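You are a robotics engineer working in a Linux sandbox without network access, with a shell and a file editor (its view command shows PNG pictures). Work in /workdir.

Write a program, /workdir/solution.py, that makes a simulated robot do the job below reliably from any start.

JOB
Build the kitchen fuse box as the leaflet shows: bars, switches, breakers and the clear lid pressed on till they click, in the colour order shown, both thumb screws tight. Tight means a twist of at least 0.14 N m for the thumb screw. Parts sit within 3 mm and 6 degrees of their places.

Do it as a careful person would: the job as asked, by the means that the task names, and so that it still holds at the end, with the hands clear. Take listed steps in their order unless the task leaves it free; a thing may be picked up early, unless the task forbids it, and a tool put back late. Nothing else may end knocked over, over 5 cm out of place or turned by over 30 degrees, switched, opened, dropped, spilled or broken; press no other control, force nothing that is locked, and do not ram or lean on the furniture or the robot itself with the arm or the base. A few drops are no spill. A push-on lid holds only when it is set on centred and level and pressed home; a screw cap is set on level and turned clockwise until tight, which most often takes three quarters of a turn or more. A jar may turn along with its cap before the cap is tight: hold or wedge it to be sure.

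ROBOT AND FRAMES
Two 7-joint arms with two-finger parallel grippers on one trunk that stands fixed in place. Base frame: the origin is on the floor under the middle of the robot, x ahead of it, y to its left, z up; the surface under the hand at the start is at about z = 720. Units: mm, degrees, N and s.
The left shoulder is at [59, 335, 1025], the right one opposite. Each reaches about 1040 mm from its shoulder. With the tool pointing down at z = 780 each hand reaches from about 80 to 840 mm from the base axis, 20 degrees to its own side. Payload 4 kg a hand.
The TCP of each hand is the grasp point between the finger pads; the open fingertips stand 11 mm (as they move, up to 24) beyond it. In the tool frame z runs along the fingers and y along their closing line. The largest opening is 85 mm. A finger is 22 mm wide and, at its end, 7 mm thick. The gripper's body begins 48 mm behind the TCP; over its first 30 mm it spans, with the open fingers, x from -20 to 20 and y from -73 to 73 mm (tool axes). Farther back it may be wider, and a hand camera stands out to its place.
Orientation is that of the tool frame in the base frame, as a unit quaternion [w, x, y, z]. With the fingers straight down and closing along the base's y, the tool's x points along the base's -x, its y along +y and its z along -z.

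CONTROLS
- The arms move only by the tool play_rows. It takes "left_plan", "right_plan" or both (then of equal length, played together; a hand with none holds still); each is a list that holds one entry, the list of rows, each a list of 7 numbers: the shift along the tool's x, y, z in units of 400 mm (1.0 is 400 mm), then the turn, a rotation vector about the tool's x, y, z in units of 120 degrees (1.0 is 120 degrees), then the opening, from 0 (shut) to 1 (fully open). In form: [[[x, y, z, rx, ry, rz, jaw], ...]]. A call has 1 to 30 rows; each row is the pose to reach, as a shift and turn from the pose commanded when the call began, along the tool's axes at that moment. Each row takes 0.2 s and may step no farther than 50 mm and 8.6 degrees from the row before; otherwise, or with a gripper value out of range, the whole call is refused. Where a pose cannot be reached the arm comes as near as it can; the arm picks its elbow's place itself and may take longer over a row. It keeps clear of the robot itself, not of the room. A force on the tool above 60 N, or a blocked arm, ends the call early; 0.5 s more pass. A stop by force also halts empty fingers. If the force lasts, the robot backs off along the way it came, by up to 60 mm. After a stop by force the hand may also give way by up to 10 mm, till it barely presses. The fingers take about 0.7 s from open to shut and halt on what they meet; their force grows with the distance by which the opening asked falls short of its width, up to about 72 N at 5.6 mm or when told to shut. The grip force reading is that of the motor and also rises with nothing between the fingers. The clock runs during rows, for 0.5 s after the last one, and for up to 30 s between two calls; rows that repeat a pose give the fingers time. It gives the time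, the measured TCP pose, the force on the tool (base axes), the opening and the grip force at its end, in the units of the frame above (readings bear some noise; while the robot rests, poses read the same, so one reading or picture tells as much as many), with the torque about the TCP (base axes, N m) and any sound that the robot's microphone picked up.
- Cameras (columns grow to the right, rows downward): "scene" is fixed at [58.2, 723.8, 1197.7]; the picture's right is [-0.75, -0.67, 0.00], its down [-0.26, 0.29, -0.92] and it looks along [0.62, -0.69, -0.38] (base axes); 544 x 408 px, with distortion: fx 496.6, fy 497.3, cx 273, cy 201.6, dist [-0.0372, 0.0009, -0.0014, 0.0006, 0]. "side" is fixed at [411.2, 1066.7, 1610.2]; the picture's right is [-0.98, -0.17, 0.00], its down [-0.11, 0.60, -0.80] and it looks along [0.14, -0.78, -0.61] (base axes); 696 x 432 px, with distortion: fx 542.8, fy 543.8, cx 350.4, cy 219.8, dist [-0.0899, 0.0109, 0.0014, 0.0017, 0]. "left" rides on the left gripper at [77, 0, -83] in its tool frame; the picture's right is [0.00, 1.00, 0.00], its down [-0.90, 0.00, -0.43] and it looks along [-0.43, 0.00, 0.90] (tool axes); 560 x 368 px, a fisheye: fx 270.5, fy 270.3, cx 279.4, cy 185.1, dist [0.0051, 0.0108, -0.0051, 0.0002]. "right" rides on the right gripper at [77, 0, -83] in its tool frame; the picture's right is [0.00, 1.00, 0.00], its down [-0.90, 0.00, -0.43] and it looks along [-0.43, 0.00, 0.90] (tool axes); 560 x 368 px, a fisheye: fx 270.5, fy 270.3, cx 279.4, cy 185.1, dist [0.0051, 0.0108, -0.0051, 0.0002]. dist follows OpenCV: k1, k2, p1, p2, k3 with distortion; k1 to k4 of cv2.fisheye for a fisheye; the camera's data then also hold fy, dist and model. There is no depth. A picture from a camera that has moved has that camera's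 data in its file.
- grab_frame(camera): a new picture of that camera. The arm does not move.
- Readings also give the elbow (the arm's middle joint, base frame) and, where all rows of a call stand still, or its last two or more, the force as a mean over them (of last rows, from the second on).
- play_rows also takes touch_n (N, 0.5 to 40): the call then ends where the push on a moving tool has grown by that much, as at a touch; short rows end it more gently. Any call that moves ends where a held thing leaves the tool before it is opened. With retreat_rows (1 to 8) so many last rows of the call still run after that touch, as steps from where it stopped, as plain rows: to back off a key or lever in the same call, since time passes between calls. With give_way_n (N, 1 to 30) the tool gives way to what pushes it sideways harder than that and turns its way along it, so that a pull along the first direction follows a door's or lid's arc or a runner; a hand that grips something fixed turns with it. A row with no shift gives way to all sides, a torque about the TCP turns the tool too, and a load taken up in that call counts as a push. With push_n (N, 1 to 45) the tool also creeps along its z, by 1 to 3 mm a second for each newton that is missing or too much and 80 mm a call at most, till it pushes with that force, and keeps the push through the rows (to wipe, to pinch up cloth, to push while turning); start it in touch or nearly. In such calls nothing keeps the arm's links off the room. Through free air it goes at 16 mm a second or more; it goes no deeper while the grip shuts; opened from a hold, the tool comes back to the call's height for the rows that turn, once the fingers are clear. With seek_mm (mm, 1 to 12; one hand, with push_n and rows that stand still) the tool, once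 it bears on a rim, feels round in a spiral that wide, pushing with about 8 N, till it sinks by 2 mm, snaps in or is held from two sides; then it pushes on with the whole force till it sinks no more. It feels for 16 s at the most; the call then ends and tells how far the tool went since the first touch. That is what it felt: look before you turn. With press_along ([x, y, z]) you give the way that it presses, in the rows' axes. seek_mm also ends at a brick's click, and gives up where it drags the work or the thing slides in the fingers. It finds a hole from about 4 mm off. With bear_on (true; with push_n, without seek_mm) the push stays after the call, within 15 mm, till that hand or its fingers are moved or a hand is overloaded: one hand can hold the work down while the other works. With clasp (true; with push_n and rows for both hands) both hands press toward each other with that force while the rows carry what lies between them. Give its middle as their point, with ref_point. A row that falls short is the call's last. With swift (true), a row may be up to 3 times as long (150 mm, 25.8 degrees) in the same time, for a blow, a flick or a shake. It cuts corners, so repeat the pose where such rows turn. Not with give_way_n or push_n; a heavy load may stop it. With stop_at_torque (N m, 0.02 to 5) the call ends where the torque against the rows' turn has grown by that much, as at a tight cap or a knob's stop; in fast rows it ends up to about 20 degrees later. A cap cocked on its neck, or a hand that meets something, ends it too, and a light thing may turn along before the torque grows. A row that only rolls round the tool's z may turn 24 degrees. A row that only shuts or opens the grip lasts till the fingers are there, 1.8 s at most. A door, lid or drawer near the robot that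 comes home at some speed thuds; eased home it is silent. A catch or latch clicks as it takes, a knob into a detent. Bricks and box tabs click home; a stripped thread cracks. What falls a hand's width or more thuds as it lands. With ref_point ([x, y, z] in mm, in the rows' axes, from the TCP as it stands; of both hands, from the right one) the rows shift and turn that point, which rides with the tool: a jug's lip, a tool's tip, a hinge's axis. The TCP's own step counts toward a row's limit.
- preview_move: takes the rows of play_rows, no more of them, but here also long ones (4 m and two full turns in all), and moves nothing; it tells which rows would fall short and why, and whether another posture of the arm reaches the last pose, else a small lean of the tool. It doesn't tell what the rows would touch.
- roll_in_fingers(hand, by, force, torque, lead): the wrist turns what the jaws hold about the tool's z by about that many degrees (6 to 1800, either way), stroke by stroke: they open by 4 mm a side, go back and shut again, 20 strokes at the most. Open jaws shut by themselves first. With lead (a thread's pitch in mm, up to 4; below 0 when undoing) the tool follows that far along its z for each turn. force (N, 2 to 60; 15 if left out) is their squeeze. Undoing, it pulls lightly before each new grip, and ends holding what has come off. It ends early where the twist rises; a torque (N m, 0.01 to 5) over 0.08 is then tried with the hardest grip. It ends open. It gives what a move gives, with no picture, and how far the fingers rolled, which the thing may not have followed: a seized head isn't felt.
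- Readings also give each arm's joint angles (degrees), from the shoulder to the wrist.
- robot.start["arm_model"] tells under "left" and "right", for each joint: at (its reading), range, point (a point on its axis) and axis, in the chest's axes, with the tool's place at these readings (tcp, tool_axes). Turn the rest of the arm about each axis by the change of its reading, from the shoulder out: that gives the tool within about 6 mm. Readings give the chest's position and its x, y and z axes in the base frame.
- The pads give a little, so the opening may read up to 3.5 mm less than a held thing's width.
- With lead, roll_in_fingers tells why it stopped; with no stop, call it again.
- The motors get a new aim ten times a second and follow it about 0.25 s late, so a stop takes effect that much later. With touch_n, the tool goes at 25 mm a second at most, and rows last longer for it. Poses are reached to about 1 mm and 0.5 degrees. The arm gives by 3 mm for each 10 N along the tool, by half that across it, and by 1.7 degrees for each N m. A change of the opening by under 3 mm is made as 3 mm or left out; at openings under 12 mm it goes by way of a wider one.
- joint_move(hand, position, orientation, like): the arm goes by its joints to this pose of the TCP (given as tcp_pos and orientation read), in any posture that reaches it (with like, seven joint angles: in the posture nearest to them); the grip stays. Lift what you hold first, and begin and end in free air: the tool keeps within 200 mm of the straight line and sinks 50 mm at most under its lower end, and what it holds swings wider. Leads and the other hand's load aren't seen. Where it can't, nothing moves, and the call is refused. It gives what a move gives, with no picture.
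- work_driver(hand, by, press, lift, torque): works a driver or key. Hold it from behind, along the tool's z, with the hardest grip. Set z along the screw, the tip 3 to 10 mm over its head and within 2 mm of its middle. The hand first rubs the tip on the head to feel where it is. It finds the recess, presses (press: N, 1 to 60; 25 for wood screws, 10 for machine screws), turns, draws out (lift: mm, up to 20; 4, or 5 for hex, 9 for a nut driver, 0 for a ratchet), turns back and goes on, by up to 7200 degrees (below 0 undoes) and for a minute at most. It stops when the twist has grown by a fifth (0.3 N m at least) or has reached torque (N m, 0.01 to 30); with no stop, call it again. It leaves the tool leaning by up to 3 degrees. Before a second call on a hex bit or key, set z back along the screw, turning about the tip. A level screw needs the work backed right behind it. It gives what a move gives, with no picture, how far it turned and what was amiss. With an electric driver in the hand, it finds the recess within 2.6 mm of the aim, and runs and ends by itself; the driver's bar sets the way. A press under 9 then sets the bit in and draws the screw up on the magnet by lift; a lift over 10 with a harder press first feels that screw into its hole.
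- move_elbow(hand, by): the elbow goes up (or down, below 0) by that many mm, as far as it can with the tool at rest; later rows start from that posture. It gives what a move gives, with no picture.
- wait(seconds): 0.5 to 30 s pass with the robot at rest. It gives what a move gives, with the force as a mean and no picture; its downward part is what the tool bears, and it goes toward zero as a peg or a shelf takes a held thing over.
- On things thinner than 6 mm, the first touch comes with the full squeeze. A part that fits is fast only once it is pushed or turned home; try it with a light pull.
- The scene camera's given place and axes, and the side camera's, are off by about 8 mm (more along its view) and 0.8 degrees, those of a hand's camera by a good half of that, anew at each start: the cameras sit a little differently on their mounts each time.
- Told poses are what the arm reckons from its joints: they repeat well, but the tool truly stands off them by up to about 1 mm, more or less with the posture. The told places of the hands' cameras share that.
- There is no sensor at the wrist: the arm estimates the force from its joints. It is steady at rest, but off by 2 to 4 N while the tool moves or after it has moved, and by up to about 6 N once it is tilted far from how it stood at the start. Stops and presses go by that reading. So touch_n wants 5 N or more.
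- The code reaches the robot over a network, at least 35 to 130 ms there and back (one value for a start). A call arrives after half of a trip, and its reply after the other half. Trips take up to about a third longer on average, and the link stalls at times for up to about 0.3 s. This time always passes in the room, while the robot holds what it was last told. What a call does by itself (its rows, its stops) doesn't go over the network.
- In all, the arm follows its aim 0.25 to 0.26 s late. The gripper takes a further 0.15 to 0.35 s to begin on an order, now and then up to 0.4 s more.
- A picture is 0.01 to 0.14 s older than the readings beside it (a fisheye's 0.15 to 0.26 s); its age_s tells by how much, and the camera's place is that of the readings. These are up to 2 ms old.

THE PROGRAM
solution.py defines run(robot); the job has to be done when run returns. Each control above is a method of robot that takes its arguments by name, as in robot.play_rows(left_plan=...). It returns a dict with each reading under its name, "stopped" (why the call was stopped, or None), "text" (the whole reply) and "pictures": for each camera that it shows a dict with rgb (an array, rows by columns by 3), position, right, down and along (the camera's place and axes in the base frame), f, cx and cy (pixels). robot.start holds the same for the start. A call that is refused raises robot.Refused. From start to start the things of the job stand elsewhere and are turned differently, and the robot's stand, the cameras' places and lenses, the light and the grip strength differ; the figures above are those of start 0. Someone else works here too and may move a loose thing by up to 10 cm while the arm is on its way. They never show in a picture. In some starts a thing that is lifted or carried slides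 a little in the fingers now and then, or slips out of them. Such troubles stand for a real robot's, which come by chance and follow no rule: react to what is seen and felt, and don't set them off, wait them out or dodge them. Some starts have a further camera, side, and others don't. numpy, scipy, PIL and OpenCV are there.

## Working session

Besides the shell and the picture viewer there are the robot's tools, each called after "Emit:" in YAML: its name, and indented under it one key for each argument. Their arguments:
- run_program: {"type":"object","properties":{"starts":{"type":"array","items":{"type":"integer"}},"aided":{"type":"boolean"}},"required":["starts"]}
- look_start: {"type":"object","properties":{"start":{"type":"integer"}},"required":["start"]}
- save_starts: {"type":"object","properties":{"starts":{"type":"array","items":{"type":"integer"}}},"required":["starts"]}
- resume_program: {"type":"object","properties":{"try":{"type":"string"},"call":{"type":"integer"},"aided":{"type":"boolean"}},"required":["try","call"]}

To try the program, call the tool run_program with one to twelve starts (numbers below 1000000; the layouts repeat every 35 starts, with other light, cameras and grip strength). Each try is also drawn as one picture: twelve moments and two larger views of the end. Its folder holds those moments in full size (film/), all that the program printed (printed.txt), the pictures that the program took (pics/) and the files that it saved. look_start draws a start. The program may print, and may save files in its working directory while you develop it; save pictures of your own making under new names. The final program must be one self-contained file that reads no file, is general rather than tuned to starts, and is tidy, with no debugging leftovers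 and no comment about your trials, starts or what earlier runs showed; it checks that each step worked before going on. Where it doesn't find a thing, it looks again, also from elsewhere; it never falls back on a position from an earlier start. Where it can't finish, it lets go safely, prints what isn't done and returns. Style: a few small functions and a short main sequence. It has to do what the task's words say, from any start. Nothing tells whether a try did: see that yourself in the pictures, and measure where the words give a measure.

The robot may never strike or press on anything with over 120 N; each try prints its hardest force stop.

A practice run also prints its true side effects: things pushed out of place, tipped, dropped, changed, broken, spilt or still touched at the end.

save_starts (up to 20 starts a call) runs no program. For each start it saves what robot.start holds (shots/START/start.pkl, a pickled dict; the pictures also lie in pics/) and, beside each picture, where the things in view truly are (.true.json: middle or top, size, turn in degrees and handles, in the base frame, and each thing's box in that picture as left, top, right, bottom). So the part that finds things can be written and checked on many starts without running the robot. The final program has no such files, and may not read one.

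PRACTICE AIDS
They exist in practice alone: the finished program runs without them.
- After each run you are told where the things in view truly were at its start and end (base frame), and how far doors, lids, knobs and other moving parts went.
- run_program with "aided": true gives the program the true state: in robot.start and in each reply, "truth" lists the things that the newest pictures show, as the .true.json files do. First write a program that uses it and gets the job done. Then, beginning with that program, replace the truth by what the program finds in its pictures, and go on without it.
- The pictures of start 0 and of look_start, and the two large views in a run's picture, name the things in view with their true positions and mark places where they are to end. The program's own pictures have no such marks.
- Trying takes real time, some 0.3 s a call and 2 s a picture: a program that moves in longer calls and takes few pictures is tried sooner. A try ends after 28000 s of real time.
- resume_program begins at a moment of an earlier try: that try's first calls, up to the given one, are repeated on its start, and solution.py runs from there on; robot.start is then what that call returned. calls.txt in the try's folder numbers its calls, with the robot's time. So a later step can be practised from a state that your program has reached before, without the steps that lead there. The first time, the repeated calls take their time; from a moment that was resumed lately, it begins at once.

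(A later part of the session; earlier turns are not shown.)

```bash
cd /workdir; ls; wc -l src/*.py; cat src/a_geom.py src/b_parts.py
```

```text
005_start0_ba.pkl
011_start0_ba.pkl
ba.py
crop.py
dev.py
dimfit.py
e1.py
e2.py
e3.py
e4.py
exp_common.py
geo.py
lib0.py
meas.py
mont.py
ortho.py
pics
runs
shots
solution.py
src
start0
summ.py
t1.py
t10.py
t11.py
t2.py
t3.py
t4.py
t5.py
t6.py
t7.py
t8.py
t9.py
v
  176 src/a_geom.py
   95 src/b_parts.py
  149 src/c_view.py
   53 src/d_kin.py
   65 src/e_arm.py
  183 src/f_bench.py
  721 total
"""Builds the kitchen fuse box from its kit, finding every part with the two hand cameras."""
import functools
import itertools

import cv2
import numpy as np
from scipy.linalg import block_diag
from scipy.spatial.transform import Rotation

# ---------------------------------------------------------------- poses (4 x 4, mm and degrees)

X, Y, Z = np.eye(3)
SAME, BOTH = np.eye(4), (1, -1)
CORNERS = np.array(list(itertools.product(BOTH, repeat=3)))


def turn(axis, degrees):
    """Pose that turns about an axis through the origin."""
    return twist(np.r_[0, 0, 0, np.asarray(axis, float) * degrees])


def shift(*xyz):
    pose = np.eye(4)
    pose[:3, 3] = np.ravel(xyz)
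    return pose


def twist(steps):
    """Poses from shifts and rotation vectors, six numbers each."""
    steps = np.asarray(steps, float)
    poses = np.broadcast_to(np.eye(4), steps.shape[:-1] + (4, 4)).copy()
    poses[..., :3, :3] = Rotation.from_rotvec(steps[..., 3:], degrees=True).as_matrix()
    poses[..., :3, 3] = steps[..., :3]
    return poses


def untwist(pose):
    return np.concatenate([pose[..., :3, 3], Rotation.from_matrix(pose[..., :3, :3]).as_rotvec(degrees=True)], -1)


def nudge(pose, steps):
    """The pose shifted along, and turned on the spot about, the base axes."""
    moves = twist(steps)
    out = moves @ pose
    out[..., :3, 3] = pose[..., :3, 3] + moves[..., :3, 3]
    return out


def apart(pose, other):
    """The step that nudges the other pose on to this one."""
    step = untwist(pose @ inv(other))
    step[..., :3] = pose[..., :3, 3] - other[..., :3, 3]
    return step


def carry(pose, points):
    return points @ np.swapaxes(pose[..., :3, :3], -1, -2) + pose[..., None, :3, 3]


def unit(vectors):
    return vectors / (norm(vectors)[..., None] + 1e-9)


def norm(vectors):
    return np.sqrt((vectors * vectors).sum(-1))


inv = np.linalg.inv


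# ---------------------------------------------------------------- shapes

class Block:
    """A coloured cuboid, or the upright cylinder within it."""

    def __init__(self, colour, x, y, z, round_=False):
        spans = np.array([(-s / 2, s / 2) if np.isscalar(s) else sorted(s) for s in (x, y, z)], float)
        self.colour, self.round = colour, round_
        self.mid, self.half = spans.mean(1), (spans[:, 1] - spans[:, 0]) / 2

    def holds(self, points):
        reach = np.abs(points - self.mid) / self.half
        return (reach.max(-1) < 1) & ((norm(reach[..., :2]) < 1) | (not self.round))

    def ring(self, count):
        angles = np.arange(count) * 2 * np.pi / count
        return np.c_[np.cos(angles), np.sin(angles), 0 * angles]

    def edges(self, step):
        """Points on the edges, each with the normals of the two faces that meet there."""
        if self.round:
            radius, ring = self.half[0], self.ring(24)
            for out, up in itertools.product(self.ring(max(8, int(6.3 * radius / step))), (Z, -Z)):
                yield self.mid + out * radius + up * self.half, up, out
            for a, b in zip(ring, np.roll(ring, 1, 0)):
                for along in spread(self.half[2], step):
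                    yield self.mid + unit(a + b) * radius + along * Z, a, b
            return
        for axis, a, b in ((X, Y, Z), (Y, Z, X), (Z, X, Y)):
            for s, t, along in itertools.product((1, -1), (1, -1), spread(self.half @ axis, step)):
                yield self.mid + (s * a + t * b) * self.half + along * axis, s * a, t * b

    def faces(self, step):
        """Points on the faces, with their normals."""
        for axis, a, b in ((X, Y, Z), (Y, Z, X), (Z, X, Y))[2 * self.round:]:
            for s, u, v in itertools.product((1, -1), spread(self.half @ a, step), spread(self.half @ b, step)):
                if not self.round or np.hypot(u, v) < self.half[0]:
                    yield self.mid + s * axis * self.half + u * a + v * b, s * axis
        if self.round:
            for out, up in itertools.product(self.ring(max(6, int(6.3 * self.half[0] / step))), spread(self.half[2], step)):
                yield self.mid + out * self.half[0] + up * Z, out


def spread(half, step):
    """Evenly spread places along a stretch; none on one that is very short."""
    count = max(1, round(2 * half / step)) if half > 0.6 else 0
    return ((np.arange(count) + 0.5) / max(count, 1) * 2 - 1) * half


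def disc(colour, x, y, radius, z):
    return Block(colour, (x - radius, x + radius), (y - radius, y + radius), z, True)


class Shape:
    """A union of blocks, with points along the edges and over the faces that show."""

    def __init__(self, blocks, step=4.0):
        self.blocks, self.step = blocks, step
        self.mids, self.halves = np.array([b.mid for b in blocks]), np.array([b.half for b in blocks])
        self.cores = self.halves * [(0.8, 0.8, 1) if b.round else (1, 1, 1) for b in blocks]
        self.low, self.high = (self.mids - self.halves).min(0), (self.mids + self.halves).max(0)
        self.centre = (self.low + self.high) / 2
        self.corners = (self.mids[:, None] + self.halves[:, None] * CORNERS).reshape(-1, 3)
        if not step:
            return
        edges, faces = [], []
        for index, block in enumerate(blocks):
            at, a, b = np.array(list(block.edges(step))).transpose(1, 0, 2)
            over_a, over_b, beyond = (self.colour_at(at + 0.05 * d, block) for d in (a - b, b - a, a + b))
            thin = (block.half[2] < 0.6) & (a[:, 2] + b[:, 2] < 0)
            shows = (over_a != block.colour) & (over_b != block.colour) & ((over_a == '') | (over_b == '')) & ~thin
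            edges.append(np.c_[at, a, b, np.full(len(at), index)][shows])
            at, out = np.array(list(block.faces(step * 1.3))).transpose(1, 0, 2)
            faces.append(np.c_[at, out, np.full(len(at), index)][self.colour_at(at + 0.05 * out, block) == ''])
        edges, faces = np.vstack(edges), np.vstack(faces)
        self.edge, self.edge_a, self.edge_b, self.edge_block = edges[:, :3], edges[:, 3:6], edges[:, 6:9], edges[:, 9].astype(int)
        self.edge_along = unit(np.cross(self.edge_a, self.edge_b))
        self.face, self.face_out, self.face_block = faces[:, :3], faces[:, 3:6], faces[:, 6].astype(int)
        colours = np.array([b.colour for b in blocks])
        self.edge_colour, self.face_colour = colours[self.edge_block], colours[self.face_block]
        self.pieces = {c: Shape([b for b in blocks if b.colour == c], 0) for c in dict.fromkeys(colours)}

    def colour_at(self, points, skip):
        colours = np.full(len(points), '', object)
        for block in self.blocks:
            if block is not skip:
                colours[block.holds(points)] = block.colour
        return colours

    def hides(self, pose, eye, points):
        """Which of the points the shape hides from the eye."""
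        origin = (eye - pose[:3, 3]) @ pose[:3, :3]
        slopes = 1 / ((points - eye) @ pose[:3, :3] + 1e-9)
        hidden = crosses(slopes, self.centre[None] - origin, (self.high - self.low)[None] / 2)
        if hidden.any():
            thick = self.cores.min(1) > 0.3
            hidden[hidden] = crosses(slopes[hidden], self.mids[thick] - origin, self.cores[thick] - 0.15)
        return hidden


def crosses(slopes, mids, halves):
    """Which sight lines from the origin pass through any of the cuboids."""
    enter, leave = 0.0, 0.998
    for slope, mid, half in zip(slopes.T[..., None], mids.T, halves.T):
        enter, leave = np.maximum(enter, mid * slope - half * np.abs(slope)), np.minimum(leave, mid * slope + half * np.abs(slope))
    return (enter < leave).any(-1)


# ---------------------------------------------------------------- the kit
# Every shape has its origin under its middle and lies as it does in the finished box:
# x towards the back wall, y along the rail, z up.

PITCH, SLOT_PITCH, POST = 18.6, 55, np.array([64, 105])
MAT_THICKNESS = 12


def frame(colour, x, y, inner, wall, z):
    """Four walls round an opening."""
    long, wide = inner[0] / 2, inner[1] / 2
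    return ([Block(colour, (x + s * long, x + s * (long + wall)), (y - wide - wall, y + wide + wall), z) for s in BOTH]
            + [Block(colour, (x - long, x + long), (y + s * wide, y + s * (wide + wall)), z) for s in BOTH])


def base_shape():
    cuts = np.sort(np.r_[-125, 125, [k * SLOT_PITCH + s * 13.3 for k in (-1, 0, 1) for s in BOTH]])
    blocks = [Block('white', 170, 250, (0, 3)), Block('white', (-85, -82), 250, (3, 40)), Block('white', (82, 85), 250, (3, 14)),
              *(Block('white', (82, 85), span, (14, 40)) for span in cuts.reshape(4, 2)), Block('steel', 35, 11 * PITCH, (3, 10.5)),
              *frame('blue', 56, 42, (15, 57), 2.8, (3, 9.8)), *frame('green', 56, -42, (15, 57), 2.8, (3, 9.8))]
    for s in BOTH:
        end = 1.5 * PITCH + s * 80.6
        blocks += [Block('white', 164, (s * 122, s * 125), (3, 40)), Block('grey', 39.6, (s * 102.3, s * 108.2), (3, 29.8)),
                   disc('white', *s * POST, 6.6, (3, 41)), disc('brass', *s * POST, 6.6, (41, 55.8)),
                   Block('orange', (-62.3, -43.7), (end, end + s * 2.7), (3, 12))]
        for t in BOTH:
            blocks += [Block('white', (t * 75, t * 81), (s * 115, s * 121), (3, 52)),
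                       Block('orange', (t * 6.6 - 53, t * 9.3 - 53), (end - s * 5.6, end), (3, 12))]
    return Shape(blocks, 5)


def module_shape(colour, ways):
    """A switch or breaker; the grey one is the blank."""
    body, width = 'grey' if colour == 'grey' else 'white', 18 * ways - 0.2
    blocks = [Block(body, 82, width, (4.6, 49)), Block(body, 45, width, (49, 67)),
              *(Block(body, (s * 18, s * 41), width, (0, 4.6)) for s in BOTH)]
    if colour != 'grey':
        blocks += [Block(colour, (-15.8, -8.4), width - 5.4, (67, 76.5)), Block(colour, (2, 21.2), width - 2.6, (67, 67.1)),
                   *(disc('mark', s * 32, 18 * k - 9 * (ways - 1), 3.4, (49, 49.1)) for s in BOTH for k in range(ways))]
    return Shape(blocks)


def bar_shape(colour):
    return Shape([Block(colour, 14, 56, (0, 20)), Block('brass', 10, 51.6, (20, 27))], 3)


def cover_shape():
    return Shape([*(Block('white', (s * 23.5, s * 85), 250, (16, 18.8)) for s in BOTH),
                  *(Block('white', 47, (s * 102.8, s * 125), (16, 18.8)) for s in BOTH), *frame('white', 0, 0, (164, 244), 3, (0, 16)),
                  Block('grey', (40.5, 52.5), 109, (18.8, 33)), Block('yellow', (-70, -56), (-20, 80), (18.8, 18.9)),
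                  *(disc('mark', *s * POST, 2.5, (18.8, 18.9)) for s in BOTH)], 7)


def mat_shape():
    """The mat with its jig and holders, in the frame of the box."""
    blocks = [Block('mat', (-185, 100), 828, (-MAT_THICKNESS, 0))]
    for s in BOTH:
        blocks += [Block('wood', (s * 86, s * 95), 176, (0, 8)), Block('wood', 118, (s * 126, s * 135), (0, 8)),
                   *frame('wood', -154, s * 30 - 115, (6, 6), 8, (0, 12))]
    return Shape(blocks + [wall for y in (-28, 36, 100) for wall in frame('wood', -167, y, (11, 34), 4.2, (0, 6))], 0)


@functools.cache
def hand_shape(opening):
    """The gripper's pads, links and body in the tool frame."""
    gap, tip = opening / 2, fingertip(opening)
    swing = np.radians(46 * (1 - opening / 85))
    inner = (13.2, -77.5), (gap + 6.7, tip - 44.5)
    outer = (30.6 + 31.5 * np.cos(swing), -86 + 31.5 * np.sin(swing)), (gap + 24.7, tip - 51)
    blocks = [Block('dark', 22, (s * gap, s * (gap + 7)), (tip - 37.5, tip)) for s in BOTH]
    for s in BOTH:
        blocks += [Block('dark', 22, (s * (gap + 7), s * (gap + 12)), (tip - 38, tip - 16)),
                   Block('dark', 28, (s * (gap + 2), s * (gap + 31)), (tip - 56, tip - 38))]
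        for link, width in ((inner, 39), (outer, 28)):
            blocks += [Block('dark', width, (s * (y - 7), s * (y + 7)), (z - 7, z + 7)) for y, z in np.linspace(*link, 6)]
    return Shape(blocks + [Block('dark', 62, 86, (-95, -66))], 0)


def fingertip(opening):
    """How far the fingertips stand beyond the TCP."""
    return np.sqrt(57.5 ** 2 - (opening / 2 - 5.7) ** 2) - 33


MAT = mat_shape()
LEAFLET = Shape([Block('white', (0, 2), 424, (0, 300))], 14)
CLOTH = Shape([disc('cloth', 0, 0, 100, (0, 60))], 14)
BASE = base_shape()
COVER = cover_shape()
LID = Shape([Block('clear', 53, 212, (0, 28))], 6)
SCREW = Shape([disc('dark', 0, 0, 9.9, (17, 30)), disc('steel', 0, 0, 5, (14.5, 17)), disc('steel', 0, 0, 2.5, (0, 14.5))], 2.5)
GROMMET = Shape([*(Block('dark', (s * 2, s * 5), 31.8, (0, 28.8)) for s in BOTH), Block('dark', 4, 25.6, (3, 28.8))], 3)
BUSBAR = Shape([Block('orange', 12, 160, (0, 21.6)),
                *(Block('orange', (6, 26), (y - 2.5, y + 2.5), (0, 1.4)) for y in (np.arange(8) - 3.5) * PITCH)], 5)
```

```bash
cd /workdir; cat src/c_view.py src/d_kin.py src/e_arm.py
```

```text
# ---------------------------------------------------------------- pictures and model fits

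FREE, LEVEL = (10, 10, 10, 10, 10, 10), (10, 10, 10, 0.05, 0.05, 10)
WOBBLE, STEADY = np.repeat([0.4, 0.1], 3), np.repeat([0.02, 0.005], 3)
TONES = np.array([[1, 0, 1 / 3], [-1, -1, 1 / 3], [0, 1, 1 / 3]])
CAMERA = shift(77, 0, -83) @ turn(Y, -25.5) @ turn(Z, 90)


class Mount:
    """The correction from a hand camera's told place to its true one, and the colour that it shows for white."""

    def __init__(self):
        self.error, self.white = SAME, np.array([142, 136, 127])


class View:
    """One picture of a hand camera."""

    def __init__(self, picture, mount, opening):
        self.rgb, self.mount, self.opening = picture['rgb'].astype(np.float32), mount, opening
        self.focal, self.centre = np.array([picture['f'], picture['fy']]), np.array([picture['cx'], picture['cy']])
        self.dist, self.told = np.array(picture['dist']), camera_pose(picture)
        self.tool = self.told @ inv(CAMERA)

    @property
    def pose(self):
        return self.told @ self.mount.error

    @property
    def hand(self):
        return hand_shape(round(self.opening)), self.tool

    def project(self, points):
        pose = self.pose
        local = (points - pose[:3, 3]) @ pose[:3, :3]
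        off_axis = np.hypot(local[..., 0], local[..., 1]) + 1e-6
        angle = np.arctan2(off_axis, local[..., 2])
        scale = angle * np.polyval([*self.dist[::-1], 1], angle * angle) / off_axis
        return local[..., :2] * scale[..., None] * self.focal + self.centre

    def tones(self, points):
        """Red against green, blue against green and lightness, as logarithms, where the points fall."""
        return np.log((sample(self.rgb, self.project(points)) + 4) / (self.mount.white + 4)) @ TONES

    def inside(self, pixels, margin=3):
        size = np.array(self.rgb.shape[1::-1])
        return (pixels > margin).all(-1) & (pixels < size - margin).all(-1) & (norm(pixels - self.centre) < 285 - margin)


def camera_pose(picture):
    pose = shift(picture['position'])
    pose[:3, :3] = Rotation.from_matrix(np.array([picture[k] for k in ('right', 'down', 'along')]).T).as_matrix()
    return pose


def sample(image, pixels):
    """Values of an image between its pixels."""
    flat = np.zeros((pixels.size // 2000 + 1, 1000, 2), np.float32)
    flat.ravel()[:pixels.size] = pixels.ravel()
    values = cv2.remap(image, flat, None, cv2.INTER_LINEAR, borderMode=cv2.BORDER_REPLICATE)
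    return values.reshape((-1,) + image.shape[2:])[:pixels.size // 2].reshape(pixels.shape[:-1] + image.shape[2:])


def unhidden(view, points, keep, things):
    """Those of the kept points that are in the picture and behind none of the things."""
    keep = np.flatnonzero(keep)
    keep = keep[view.inside(view.project(points[keep]))]
    for shape, pose in [*things, view.hand]:
        keep = keep[~shape.hides(pose, view.pose[:3, 3], points[keep])]
    return keep


def seen_edges(view, shape, pose, others):
    """Indices of the shape's edge points that the view shows."""
    points = carry(pose, shape.edge)
    sight = unit((view.pose[:3, 3] - points) @ pose[:3, :3])
    a, b = (sight * shape.edge_a).sum(1), (sight * shape.edge_b).sum(1)
    smooth = (shape.edge_a * shape.edge_b).sum(1) > 0.5
    return unhidden(view, points, np.where(smooth, a * b < 0, np.maximum(a, b) > 0), [(shape, pose), *others])


def trace(view, points, along, reach):
    """For points on model edges: pixels across to the picture's edge, its strength, and pixels per mm of shift."""
    pixels = view.project(points)
    slopes = np.stack([view.project(points + 0.1 * axis) - pixels for axis in (X, Y, Z)], -1) * 10
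    tangent = unit((slopes @ along[..., None])[..., 0])
    normal = tangent[:, ::-1] * (1, -1)
    offsets = np.arange(-np.ceil(1.6 * reach) - 1.5, np.ceil(1.6 * reach) + 1.6, 0.5)
    line = pixels[:, None] + offsets[:, None] * normal[:, None]
    profile = sum(sample(view.rgb, line + k * tangent[:, None]) for k in (-1.5, 0, 1.5)) / 3
    contrast = norm(profile[:, 2:] - profile[:, :-2]) / np.sqrt(profile[:, 1:-1].mean(-1) / 120 + 0.1)
    offsets, before, here, after = offsets[2:-2], contrast[:, :-2], contrast[:, 1:-1], contrast[:, 2:]
    merit = np.sqrt(here) * ((here >= before) & (here >= after)) * np.exp(-0.5 * (offsets / reach) ** 2)
    if reach < 1.5:
        across, lengthwise = (d @ pixels.T - (d * pixels).sum(1)[:, None] for d in (normal, tangent))
        rival = (np.abs(lengthwise) < 4) & (np.abs(tangent @ tangent.T) > 0.9) & (np.abs(across) > 0.7)
        for side in BOTH:
            merit *= side * offsets <= np.where(rival & (side * across > 0), side * across / 2, 99).min(1)[:, None]
    best = np.arange(len(points)), merit.argmax(1)
    fine = (before - after)[best] / (2 * (before + after - 2 * here)[best] - 1e-6)
    strength = here[best] * (merit[best] > 0)
    return offsets[best[1]] + 0.5 * fine.clip(-1, 1), strength ** 2 / (strength ** 2 + 100), (normal[:, None] @ slopes)[:, 0]


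def leverage(slopes, points, pivot):
    """Pixels that each point moves for a small twist in the pivot's frame."""
    return np.c_[slopes @ pivot[:3, :3], np.radians(np.cross(points - pivot[:3, 3], slopes)) @ pivot[:3, :3]]


def twisted(pose, pivot, step):
    return pivot @ twist(step) @ inv(pivot) @ pose


def fit(shape, guess, views, others=(), slack=FREE, pivot=None, reaches=(3, 2, 1.2, 0.8), wobble=WOBBLE, remount=0.0):
    """Lays the shape's edges on those in the pictures; returns its pose and the share of its edges that were met.

    slack is the guess's uncertainty in the pivot's frame and wobble that of each camera place.
    With remount, the error that all pictures of one camera share is put into its mount.
    """
    pivot, count = guess if pivot is None else pivot, len(views)
    same = np.array([[a.mount is b.mount for a in views] for b in views], float)
    doubt = np.kron(same, np.diag(remount * np.repeat([25, 0.25], 3))) + np.kron(np.eye(count), np.diag(wobble ** 2))
    prior = block_diag(np.diag(1 / np.square(slack)), inv(doubt))
    steps, seen = np.zeros((count + 1, 6)), [None] * count
    for stage, reach in enumerate(reaches):
        pose, rows, gaps, strengths = twisted(guess, pivot, steps[0]), [], [], []
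        for k, view in enumerate(views):
            place = twisted(pose, view.pose, -steps[k + 1])
            if stage % 2 == 0:
                seen[k] = seen_edges(view, shape, place, others)
            if len(seen[k]) > 3:
                points = carry(place, shape.edge[seen[k]])
                gap, strength, slopes = trace(view, points, shape.edge_along[seen[k]] @ place[:3, :3].T, reach)
                row = np.zeros((len(points), count + 1, 6))
                row[:, 0], row[:, k + 1] = leverage(slopes, points, pivot), -leverage(slopes, points, view.pose)
                rows.append(row.reshape(len(points), -1)), gaps.append(gap), strengths.append(strength)
        if not rows:
            return guess, 0.0
        rows, gaps, strengths = np.vstack(rows), np.concatenate(gaps), np.concatenate(strengths)
        step = np.zeros(steps.size)
        for _ in range(4):
            weighted = rows.T * strengths / (1 + (2 * (gaps - rows @ step) / reach) ** 2) / reach
            step = np.linalg.solve(weighted @ rows + prior, weighted @ gaps - prior @ steps.ravel())
        steps += step.reshape(-1, 6)
    for mount in {view.mount for view in views} if remount else ():
        mount.error = mount.error @ twist(steps[1:][[view.mount is mount for view in views]].mean(0))
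    return twisted(guess, pivot, steps[0]), float(np.mean(strengths * np.exp(-((gaps - rows @ step) / 0.8) ** 2)))


# ---------------------------------------------------------------- arm kinematics

UPPER_ARM, FOREARM, HAND = 420.8, 314.6, 309.5
SWIVELS = np.radians([0, 20, -20, 40, -40, 60, -60])


class Kinematics:
    """Shoulder, elbow and wrist as ball, hinge and ball: close enough to choose a posture."""

    def __init__(self, start, side):
        model = start['arm_model'][side]
        chest = shift(start['chest position'])
        chest[:3, :3] = np.array(start['chest axes']).T
        points = carry(chest, np.array(model['point']))
        self.shoulder = np.r_[points[0, :2], points[1, 2]]
        self.signs = np.array([-1, 1, 1, 1, 1, 1, 1] if side == 'left' else [1, 1, -1, 1, -1, 1, -1])
        self.limits = np.array(model['range']).T
        self.heading = chest[:3, :3]
        self.flange = np.eye(3)
        self.flange = self.tool(np.array(model['at']))[:3, :3].T @ self.heading @ np.array(model['tool_axes']).T

    def tool(self, joints):
        angles = joints * self.signs
        upper = self.heading @ Rotation.from_euler('ZYZ', angles[..., :3], degrees=True).as_matrix()
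        fore = upper @ Rotation.from_euler('Y', angles[..., 3:4], degrees=True).as_matrix()
        hand = fore @ Rotation.from_euler('ZYZ', angles[..., 4:], degrees=True).as_matrix()
        pose = twist(np.zeros(joints.shape[:-1] + (6,)))
        pose[..., :3, :3] = hand @ self.flange
        pose[..., :3, 3] = self.shoulder + UPPER_ARM * upper[..., 2] + FOREARM * fore[..., 2] + HAND * hand[..., 2]
        return pose

    def span(self, tools):
        """Distance from the shoulder to the wrist."""
        return norm(tools[..., :3, 3] - HAND * tools[..., :3, 2] - self.shoulder)

    def postures(self, tool):
        """Joint angles for a tool pose, with the elbow in several places, and how awkward each set is."""
        line = tool[:3, 3] - HAND * tool[:3, 2] - self.shoulder
        span, out = min(norm(line), UPPER_ARM + FOREARM - 1), unit(line)
        level = unit(np.cross(Z, out))
        hinge = np.cos(SWIVELS)[:, None] * level + np.sin(SWIVELS)[:, None] * np.cross(out, level)
        along = (span ** 2 + UPPER_ARM ** 2 - FOREARM ** 2) / (2 * span)
        elbow = along * out + np.sqrt(max(UPPER_ARM ** 2 - along ** 2, 0)) * np.cross(out, hinge)
        upper, fore = (np.stack([np.cross(hinge, link), hinge, link], -1) for link in (unit(elbow), unit(span * out - elbow)))
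        bend = np.degrees(np.arccos((upper[..., 2] * fore[..., 2]).sum(1)))
        arm = np.c_[Rotation.from_matrix(self.heading.T @ upper).as_euler('ZYZ', degrees=True), bend]
        wrist = Rotation.from_matrix(fore.transpose(0, 2, 1) @ tool[:3, :3] @ self.flange.T).as_euler('ZYZ', degrees=True)
        joints = (np.r_[np.c_[arm, wrist], np.c_[arm, wrist * (1, -1, 1) + (180, 0, 180)]] * self.signs + 180) % 360 - 180
        spare = np.minimum(joints - self.limits[0], self.limits[1] - joints)[:, [0, 1, 2, 4, 5, 6]].min(1)
        awkward = np.tile(SWIVELS ** 2, 2) * 1.5 + (1 - spare / 35).clip(0) ** 2 * 6 + (1 - np.abs(joints[:, 5]) / 35).clip(0) ** 2 * 6
        return joints, awkward + 100 * (spare < 5)


# ---------------------------------------------------------------- one arm

FULL_OPENING = 85
DOWN = turn(X, 180)


class Trouble(Exception):
    """A step did not go as planned."""


class Arm:
    """An arm with its gripper and its camera."""

    def __init__(self, robot, side):
        self.robot, self.side, self.kinematics = robot, side, Kinematics(robot.start, side)
        self.bias, self.mount = np.zeros(3), Mount()
        self.note(robot.start)
        self.jaw = min(self.width, FULL_OPENING)
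        self.view(robot.start)

    def note(self, reply):
        """Takes in the readings of a reply."""
        position, quaternion, self.joints, self.force, self.torque, self.width = (
            np.array(reply[f'{self.side}_{name}'])
            for name in ('tcp_pos', 'orientation', 'joint angles', 'force', 'ft_torque', 'grip_width'))
        self.pose = shift(position - self.bias)
        self.pose[:3, :3] = Rotation.from_quat(np.roll(quaternion, -1)).as_matrix()
        self.text, self.stopped = reply['text'], reply.get('stopped')

    def move(self, *goals, jaw=None, step=40, still=0, **options):
        """Goes straight from goal to goal, then rests for so many rows; tells whether nothing stopped it."""
        self.jaw = self.jaw if jaw is None else jaw
        path = [self.pose]
        for goal in goals:
            way = apart(goal, path[-1])
            count = int(max(norm(way[:3]) / step, norm(way[3:]) / 8)) + 1
            path += list(nudge(path[-1], way * np.arange(1, count + 1)[:, None] / count))
        path = np.array(path[1:] + path[-1:] * still)
        for first in range(0, len(path), 30):
            rows = untwist(inv(self.pose) @ path[first:first + 30]) / np.repeat([400, 120], 3)
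            rows = np.c_[rows, np.full(len(rows), self.jaw / FULL_OPENING)]
            self.note(self.robot.play_rows(**{f'{self.side}_plan': [rows.tolist()]}, **options))
            if self.stopped or 'out of reach' in self.text:
                return False
        return True

    def swing(self, goal, *later):
        """Goes by the joints through free air, into a posture that also suits the later poses."""
        joints, awkward = map(np.array, zip(*map(self.kinematics.postures, (goal, *later))))
        wraps = np.abs(np.diff(joints, axis=0)).max((0, 2), initial=0) > 180
        like = joints[0, (awkward.max(0) + 50 * wraps + np.abs(joints[0] - self.joints).max(1) / 200).argmin()]
        quaternion = np.roll(Rotation.from_matrix(goal[:3, :3]).as_quat(), 1)
        self.note(self.robot.joint_move(hand=self.side, position=(goal[:3, 3] + self.bias).tolist(), orientation=quaternion.tolist(), like=like.tolist()))

    def view(self, reply):
        """The reply's picture; its camera place shows by how much the position readings are off."""
        view = View(reply['pictures'][self.side], self.mount, float(self.width))
        self.bias = self.bias + self.pose[:3, 3] - view.tool[:3, 3]
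        self.pose[:3, 3] = view.tool[:3, 3]
        return view

    def look(self):
        return self.view(self.robot.grab_frame(camera=self.side))
```

```bash
cd /workdir; cat src/f_bench.py t11.py dev.py
```

```text
# ---------------------------------------------------------------- the bench and what is on it

TABLE = 720
AREA_LOW, AREA_SIZE = np.array([400, -800]), (700, 1600)


class Thing:
    """Something on the bench. twins counts the turns about its z after which it is the same; ups are the sides it may have on top."""

    def __init__(self, name, shape, twins=1, ups=(Z,)):
        self.name, self.shape, self.ups, self.pose = name, shape, ups, None
        self.twins = turn(Z, 0)[None] if twins == 1 else np.array([turn(Z, k * 360 / twins) for k in range(twins)])

    def place(self, pose):
        self.pose = pose
        self.relief = None if pose is None else relief(self.shape, pose)

    @property
    def middle(self):
        return carry(self.pose, self.shape.centre[None])[0]

    def resting(self, up):
        """Its pose with that side on top, lying on the origin."""
        axis = np.cross(up, Z)
        pose = turn(unit(axis) if axis.any() else X, np.degrees(np.arccos(up[2]))) @ shift(-self.shape.centre)
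        return shift(0, 0, -carry(pose, self.shape.corners)[:, 2].min()) @ pose


def relief(shape, pose):
    """The cells of the height map that a shape covers, and its height over each."""
    corners = carry(pose, shape.corners)[:, :2] - AREA_LOW
    low, high = (np.clip(c, 0, AREA_SIZE).astype(int) for c in (corners.min(0), corners.max(0) + 2))
    tops, slopes = np.zeros(high - low, np.float32), 1 / (pose[2, :3] + 1e-9)
    for block, own in zip(shape.blocks, corners.reshape(-1, 8, 2)):
        first, last = (np.clip(c, low, high).astype(int) for c in (own.min(0), own.max(0) + 2))
        cells = np.stack(np.mgrid[first[0]:last[0], first[1]:last[1]], -1) + AREA_LOW
        local = (cells - pose[:2, 3]) @ pose[:2, :3] - pose[2, 3] * pose[2, :3] - block.mid
        reach = (block.half + 0.3) * np.abs(slopes)
        enter, leave = (-local * slopes - reach).max(-1), (-local * slopes + reach).min(-1)
        met = (enter < leave) & ((norm(local[..., :2]) < block.half[0]) | (not block.round) | (abs(pose[2, 2]) < 0.99))
        patch = tops[tuple(map(slice, first - low, last - low))]
        np.maximum(patch, leave * met, out=patch)
    return tuple(map(slice, low, high)), tops


def height_map(things, margin=0):
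    """How high the things stand over each square millimetre, widened by a margin."""
    heights = np.full(AREA_SIZE, TABLE, np.float32)
    for cells, tops in (thing.relief for thing in things):
        np.maximum(heights[cells], tops, out=heights[cells])
    return cv2.dilate(heights, cv2.getStructuringElement(cv2.MORPH_ELLIPSE, (2 * margin + 1,) * 2))


def height_at(heights, points):
    cells = np.clip(points[..., :2] - AREA_LOW + 0.5, 0, np.array(AREA_SIZE) - 1).astype(int)
    return heights[cells[..., 0], cells[..., 1]]


def solids(things):
    return [(thing.shape, thing.pose) for thing in things]


# ---------------------------------------------------------------- finding things by colour and outline

HUES = {'red': (-4, 0.3), 'cloth': (-46, 0.42), 'orange': (-50, 0.4), 'brass': (-72, 0.38), 'yellow': (-84, 0.38),
        'green': (-141, 0.3), 'blue': (122, 0.18), 'purple': (61, 0.2)}
SHADES = {'white': (-0.65, 9), 'grey': (-0.95, 0.2), 'steel': (-1.2, 9), 'dark': (-9, -0.25)}
CELL, LEVELS = 3, TABLE + 7 + 12 * np.arange(8)
SEARCH_STEPS = np.r_[np.zeros((1, 6)), np.eye(6), -np.eye(6)]


def likeness(colour, tones):
    """How like the colour the tones are, from -1 to 1."""
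    red, blue, light = np.moveaxis(tones, -1, 0)
    depth = np.hypot(red, blue)
    if colour == 'clear':
        return np.clip(blue * 12 + 1.6, -1, 1)
    if colour in HUES:
        hue, least = HUES[colour]
        off = (np.degrees(np.arctan2(blue, red)) - hue + 180) % 360 - 180
        return 2 / (1 + (off / 18) ** 4) / (1 + (least / (depth + 1e-3)) ** 6) - 1
    low, high = SHADES[colour]
    neutral = 1 / (1 + (depth / (0.105 + 0.08 * np.maximum(-0.7 - light, 0))) ** 6)
    return 2 * neutral * np.clip(np.minimum(light - low, high - light) * 4 + 0.5, 0, 1) - 1


def probes(shape, pose, eye):
    """For each colour: points that should show it, with weights above zero, and points beside them that should not."""
    eye, groups = carry(inv(pose), eye[None])[0], []
    facing = (unit(eye - shape.face) * shape.face_out).sum(1) * ~shape.hides(SAME, eye, shape.face)
    outward = unit(shape.edge_a + shape.edge_b) * shape.step
    edge_seen = ~shape.hides(SAME, eye, shape.edge)
    for colour, piece in shape.pieces.items():
        inside = np.flatnonzero((shape.face_colour == colour) & (facing > 0.25))
        beside = np.flatnonzero((shape.edge_colour == colour) & edge_seen)
        beside = beside[~piece.hides(SAME, eye, 2 * shape.edge[beside] + 0.8 * outward[beside] - eye)]
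        if colour != 'mark' and len(inside) and len(beside):
            share = facing[inside].sum() ** 0.3
            inside, beside = inside[::len(inside) // 50 + 1], beside[::len(beside) // 50 + 1]
            weights = np.r_[facing[inside] / facing[inside].sum(), np.full(len(beside), -1 / len(beside))]
            groups.append((colour, np.r_[shape.face[inside], (shape.edge + outward)[beside]], weights * share))
    total = sum(np.abs(weights).sum() for _, _, weights in groups)
    return [(colour, points, weights / total) for colour, points, weights in groups]


class Scan:
    """The bench from above: at several heights, what the picture most nearly overhead shows at each spot."""

    def __init__(self, views, low=(430, -750), high=(1000, 650)):
        self.views = views
        self.points = np.stack(np.meshgrid(LEVELS, *map(np.arange, low, high, (CELL, CELL)), indexing='ij'), -1)[..., [1, 2, 0]]
        points = self.points.reshape(-1, 3).astype(np.float32)
        tones, best = np.full(points.shape, np.nan, np.float32), np.full(len(points), 0.6)
        for view in views:
            steep = unit(view.pose[:3, 3].astype(np.float32) - points)[:, 2]
            seen = unhidden(view, points, steep > best, [])
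            tones[seen], best[seen] = view.tones(points[seen]), steep[seen]
        self.tones = tones.reshape(self.points.shape)

    def guesses(self, thing, taken, count):
        """The resting poses whose top view fits best, outside the cells that are taken."""
        pad, (rows, columns) = int(norm(thing.shape.high - thing.shape.low) / CELL), taken.shape
        layers = {colour: np.pad(np.where(taken, -1, np.nan_to_num(likeness(colour, self.tones))), ((0,), (pad,), (pad,))).astype(np.float32)
                  for colour in thing.shape.pieces if colour != 'mark'}
        found = []
        for rest in map(thing.resting, thing.ups):
            groups, best, best_yaw = probes(thing.shape, rest, 900 * Z), np.full(taken.shape, -1.0), np.zeros(taken.shape)
            for yaw in range(0, 360, 12):
                score = np.zeros(taken.shape, np.float32)
                for colour, points, weights in groups:
                    cells = np.round(carry(turn(Z, yaw) @ rest, points) / (CELL, CELL, 12)).astype(int) + (pad, pad, 0)
                    for (i, j, k), weight in zip(cells, weights):
                        cv2.scaleAdd(layers[colour][min(max(k, 0), len(LEVELS) - 1), i:i + rows, j:j + columns], weight, score, score)
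                best_yaw[score > best], best = yaw, np.maximum(best, score)
            for cell in map(tuple, np.argwhere((best == cv2.dilate(best, np.ones((5, 5)))) & (best > 0.2))):
                found.append((best[cell], shift(self.points[0][cell]) @ turn(Z, best_yaw[cell]) @ rest))
        return [pose for _, pose in sorted(found, key=lambda guess: -guess[0])[:count]]


def colour_judge(shape, pose, views, others):
    """A function that tells, for poses near this one, how well the colours in the pictures fit them."""
    tests = []
    for view in views:
        for colour, points, weights in probes(shape, pose, view.pose[:3, 3]):
            seen = unhidden(view, carry(pose, points), weights != 0, others)
            tests.append((view, colour, points[seen], weights[seen]))
    total = sum(np.abs(weights).sum() for *_, weights in tests) + 0.1
    return lambda poses: sum(likeness(colour, view.tones(carry(poses, points))) @ weights for view, colour, points, weights in tests) / total


def settle(shape, pose, views, others, freedom=np.ones(6)):
    """Shifts and turns a guess about its middle until the colours fit no better."""
    scale = freedom * np.repeat([1, 100 / norm(shape.high - shape.low)], 3)
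    for size in (5, 2.5, 1.2):
        judge = colour_judge(shape, pose, views, others)
        for _ in range(8):
            middle = pose @ shift(shape.centre)
            gains = judge(nudge(middle, SEARCH_STEPS * scale * size) @ shift(-shape.centre))
            steps = np.r_[SEARCH_STEPS[[0, gains.argmax()]], [unit(np.maximum(gains - gains[0], 0) @ SEARCH_STEPS) * k for k in (0.7, 1.4)]]
            poses = nudge(middle, steps * scale * size) @ shift(-shape.centre)
            best = judge(poses).argmax()
            pose = poses[best]
            if best == 0:
                break
    return pose


def nearest_views(views, point, count=5):
    """The pictures that show a spot from closest by."""
    clear = [view for view in views if len(unhidden(view, point[None], [True], []))]
    return sorted(clear, key=lambda view: norm(view.pose[:3, 3] - point) / unit(view.pose[:3, 3] - point)[2])[:count]


def refine(thing, guess, views, others):
    """The pose near a guess that fits colours and edges best, and a mark from 0 to 1 for that fit."""
    shape, views = thing.shape, nearest_views(views, carry(guess, thing.shape.centre[None])[0])
    if not views:
        return guess, 0.0
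    pose = settle(shape, guess, views, others)
    pose, support = fit(shape, pose, views, others, pivot=pose @ shift(shape.centre))
    return pose, float(np.sqrt(support * max(colour_judge(shape, pose, views, others)(pose), 0)))
exec(open('/workdir/dev.py').read())
SIX=(Z,-Z,X,-X,Y,-Y)
def kit():
    K=[Thing('leaflet',LEAFLET,1,(unit(np.array([-.5,0,.866])),)),Thing('cloth',CLOTH),Thing('cover',COVER),Thing('busbar',BUSBAR,1,SIX)]
    K+=[Thing(n,module_shape(*KIND[n]),1,(Z,Y,-Y,X,-X)) for n in list(KIND)[:7]+['black breaker']]
    K+=[Thing(c+' bar',bar_shape(c),2,(Z,-Z,X,Y)) for c in('blue','green')]+[Thing('blank',module_shape('grey',1),2,(Z,-Z,X,Y))]
    K+=[Thing('grommet',GROMMET,2,(Z,X,Y)) for k in range(3)]+[Thing('screw',SCREW,24,(Z,-Z,X)) for k in range(2)]+[Thing('lid',LID,2)]
    return K
def white(vs,box):
    for m in {v.mount for v in vs}:
        P=carry(box,BASE.face); c=[sample(v.rgb,v.project(P[unhidden(v,P,(BASE.face_colour=='white')&((unit(v.pose[:3,3]-P)*BASE.face_out).sum(1)>.5),[(BASE,box)])])) for v in vs if v.mount is m]
        m.white=np.median(np.vstack(c),0)
if __name__=='__main__':
  for s in map(int,sys.argv[1:]):
    vs,M=survey(s); y0=y0of(s); box,q=fit(BASE,shift(707,y0,732),vs); white(vs,box)
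    known=[Thing('mat',MAT),Thing('base',BASE)]
    for k in known: k.place(box)
    t=time.time(); scan=Scan(vs); print('scan',time.time()-t)
    for th in kit():
        t=time.time(); taken=height_at(height_map(known[1:],2),scan.points[0])>TABLE
        G=scan.guesses(th,taken,8); t1=time.time()
        R=[refine(th,g,vs,solids(known[1:])) for g in G]
        b=int(np.argmax([r[1] for r in R])); th.place(R[b][0]); known.append(th)
        print('%-20s'%th.name,th.middle.round(),'up',th.pose[2,:3],b,np.array([r[1] for r in R]),'%.1f %.1f'%(t1-t,time.time()-t1))
    ims=[overlay(v,solids(known[2:]),crop=(0,0,560,368),scale=1.7) for v in (vs[1],vs[2],vs[8],vs[9])]; sheet(ims,2)
import glob,json,pickle,sys,time
import numpy as np, cv2
def source(): return ''.join(open(f).read() for f in sorted(glob.glob('/workdir/src/*.py')))
exec(compile(source(),'all_src','exec'),globals())
open('/workdir/v/all_src.py','w').write(source())
def files(run): return [f for f in sorted(glob.glob(f'{run}/pics/*.png'),key=lambda f:int(f.split('/')[-1].split('_')[0])) if '/000_' not in f]
def loadv(f,mount=None,opening=85.2):
    p=json.load(open(f.replace('.png','.json'))); p['rgb']=cv2.imread(f)[...,::-1].copy()
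    v=View(p,mount or Mount(),opening); v.name=f; return v
def rundir(s): return glob.glob(f'/workdir/runs/00[6-9]_start{s}')[0]
def truth(s):
    th={}
    for f in glob.glob(f'/workdir/shots/{s}/pics/*.true.json'):
        for t in json.load(open(f))['things']: th[(t['name'],tuple(t['centre']))]=t
    return list(th.values())
def y0of(s): return [t for t in truth(s) if t['name']=='busbar'][0]['centre'][1]-20
def survey(s,cal=True):
    M={k:Mount() for k in('left','right')}
    if cal:
        for k,e in pickle.load(open('/workdir/v/mounts.pkl','rb'))[s].items(): M[k].error=e
    return [loadv(f,M['left' if 'left' in f else 'right']) for f in files(rundir(s))],M
def overlay(v,items,others=(),crop=None,scale=3,size=None,dots=True,pad=8):
    pts=[]
    for k,(s,T) in enumerate(items):
        keep=seen_edges(v,s,T,[i for j,i in enumerate(items) if j!=k]+list(others))
        P=carry(T,s.edge[keep]); A=s.edge_along[keep]@T[:3,:3].T
        pts.append(np.stack([v.project(P-.5*A),v.project(P+.5*A)],1))
    pts=np.vstack(pts)
    if crop is None:
        q=pts.reshape(-1,2) if len(pts) else np.array([[0,0],[560,368]])
        crop=(*np.maximum(q.min(0)-pad,0).astype(int),*np.minimum(q.max(0)+pad,[560,368]).astype(int))
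    x0,y0,x1,y1=crop
    if size: scale=min(size[0]/(x1-x0),size[1]/(y1-y0))
    M=np.array([[scale,0,(0.5-x0)*scale-.5],[0,scale,(0.5-y0)*scale-.5]])
    im=cv2.warpAffine(v.rgb.clip(0,255).astype(np.uint8),M,size or (int((x1-x0)*scale),int((y1-y0)*scale)),flags=cv2.INTER_CUBIC)
    if dots:
        for a,b in pts@M[:,:2].T+M[:,2]: cv2.line(im,tuple((a*16).astype(int)),tuple((b*16).astype(int)),(255,0,255),1,cv2.LINE_AA,4)
    return im
def sheet(ims,cols,name='v/a.png'):
    h=max(i.shape[0] for i in ims); w=max(i.shape[1] for i in ims)
    ims=[np.pad(i,((0,h-i.shape[0]),(0,w-i.shape[1]),(0,0))) for i in ims]
    while len(ims)%cols: ims.append(ims[0]*0)
    cv2.imwrite(name,np.vstack([np.hstack(ims[i:i+cols]) for i in range(0,len(ims),cols)])[...,::-1])
def label(im,t):
    cv2.putText(im,str(t),(3,14),0,0.5,(255,255,0),1,cv2.LINE_AA); return im
np.set_printoptions(precision=2,suppress=True,linewidth=160)
KIND={'main switch':('red',2),'earth leakage switch':('yellow',2),'purple breaker':('purple',1),'blue breaker':('blue',1),'black breaker':('dark',1),'orange breaker':('orange',1),'green breaker':('green',1),'blank module':('grey',1)}
def ortho(vs,xr,yr,z,res=1.,grid=0,origin=(0,0)):
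    u,w=np.meshgrid(np.arange(yr[1],yr[0],-res),np.arange(xr[1],xr[0],-res)); P=np.stack([w+origin[0],u+origin[1],0*u+z],-1)
    best=np.full(u.shape,1e9); out=np.zeros(u.shape+(3,),np.uint8)
    for v in vs:
        px=v.project(P); ok=v.inside(px)&(px[...,1]<232)|v.inside(px)&(np.abs(px[...,0]-280)<60)&(px[...,1]<300); d=norm(P-v.pose[:3,3])+1e4*~ok; m=d<best
        out[m]=cv2.remap(v.rgb,px.astype(np.float32),None,cv2.INTER_CUBIC).clip(0,255)[m]; best=np.minimum(best,d)
    if grid:
        for y in range(int(np.ceil(yr[0]/grid))*grid,yr[1],grid):
            c=int((yr[1]-y)/res); out[::4,c%out.shape[1]]=(255,0,255); cv2.putText(out,str(y),(c+2,12),0,.4,(255,255,0),1)
        for x in range(int(np.ceil(xr[0]/grid))*grid,xr[1],grid):
            c=int((xr[1]-x)/res); out[c%out.shape[0],::4]=(255,0,255); cv2.putText(out,str(x),(2,c-2),0,.4,(255,255,0),1)
    return out
```

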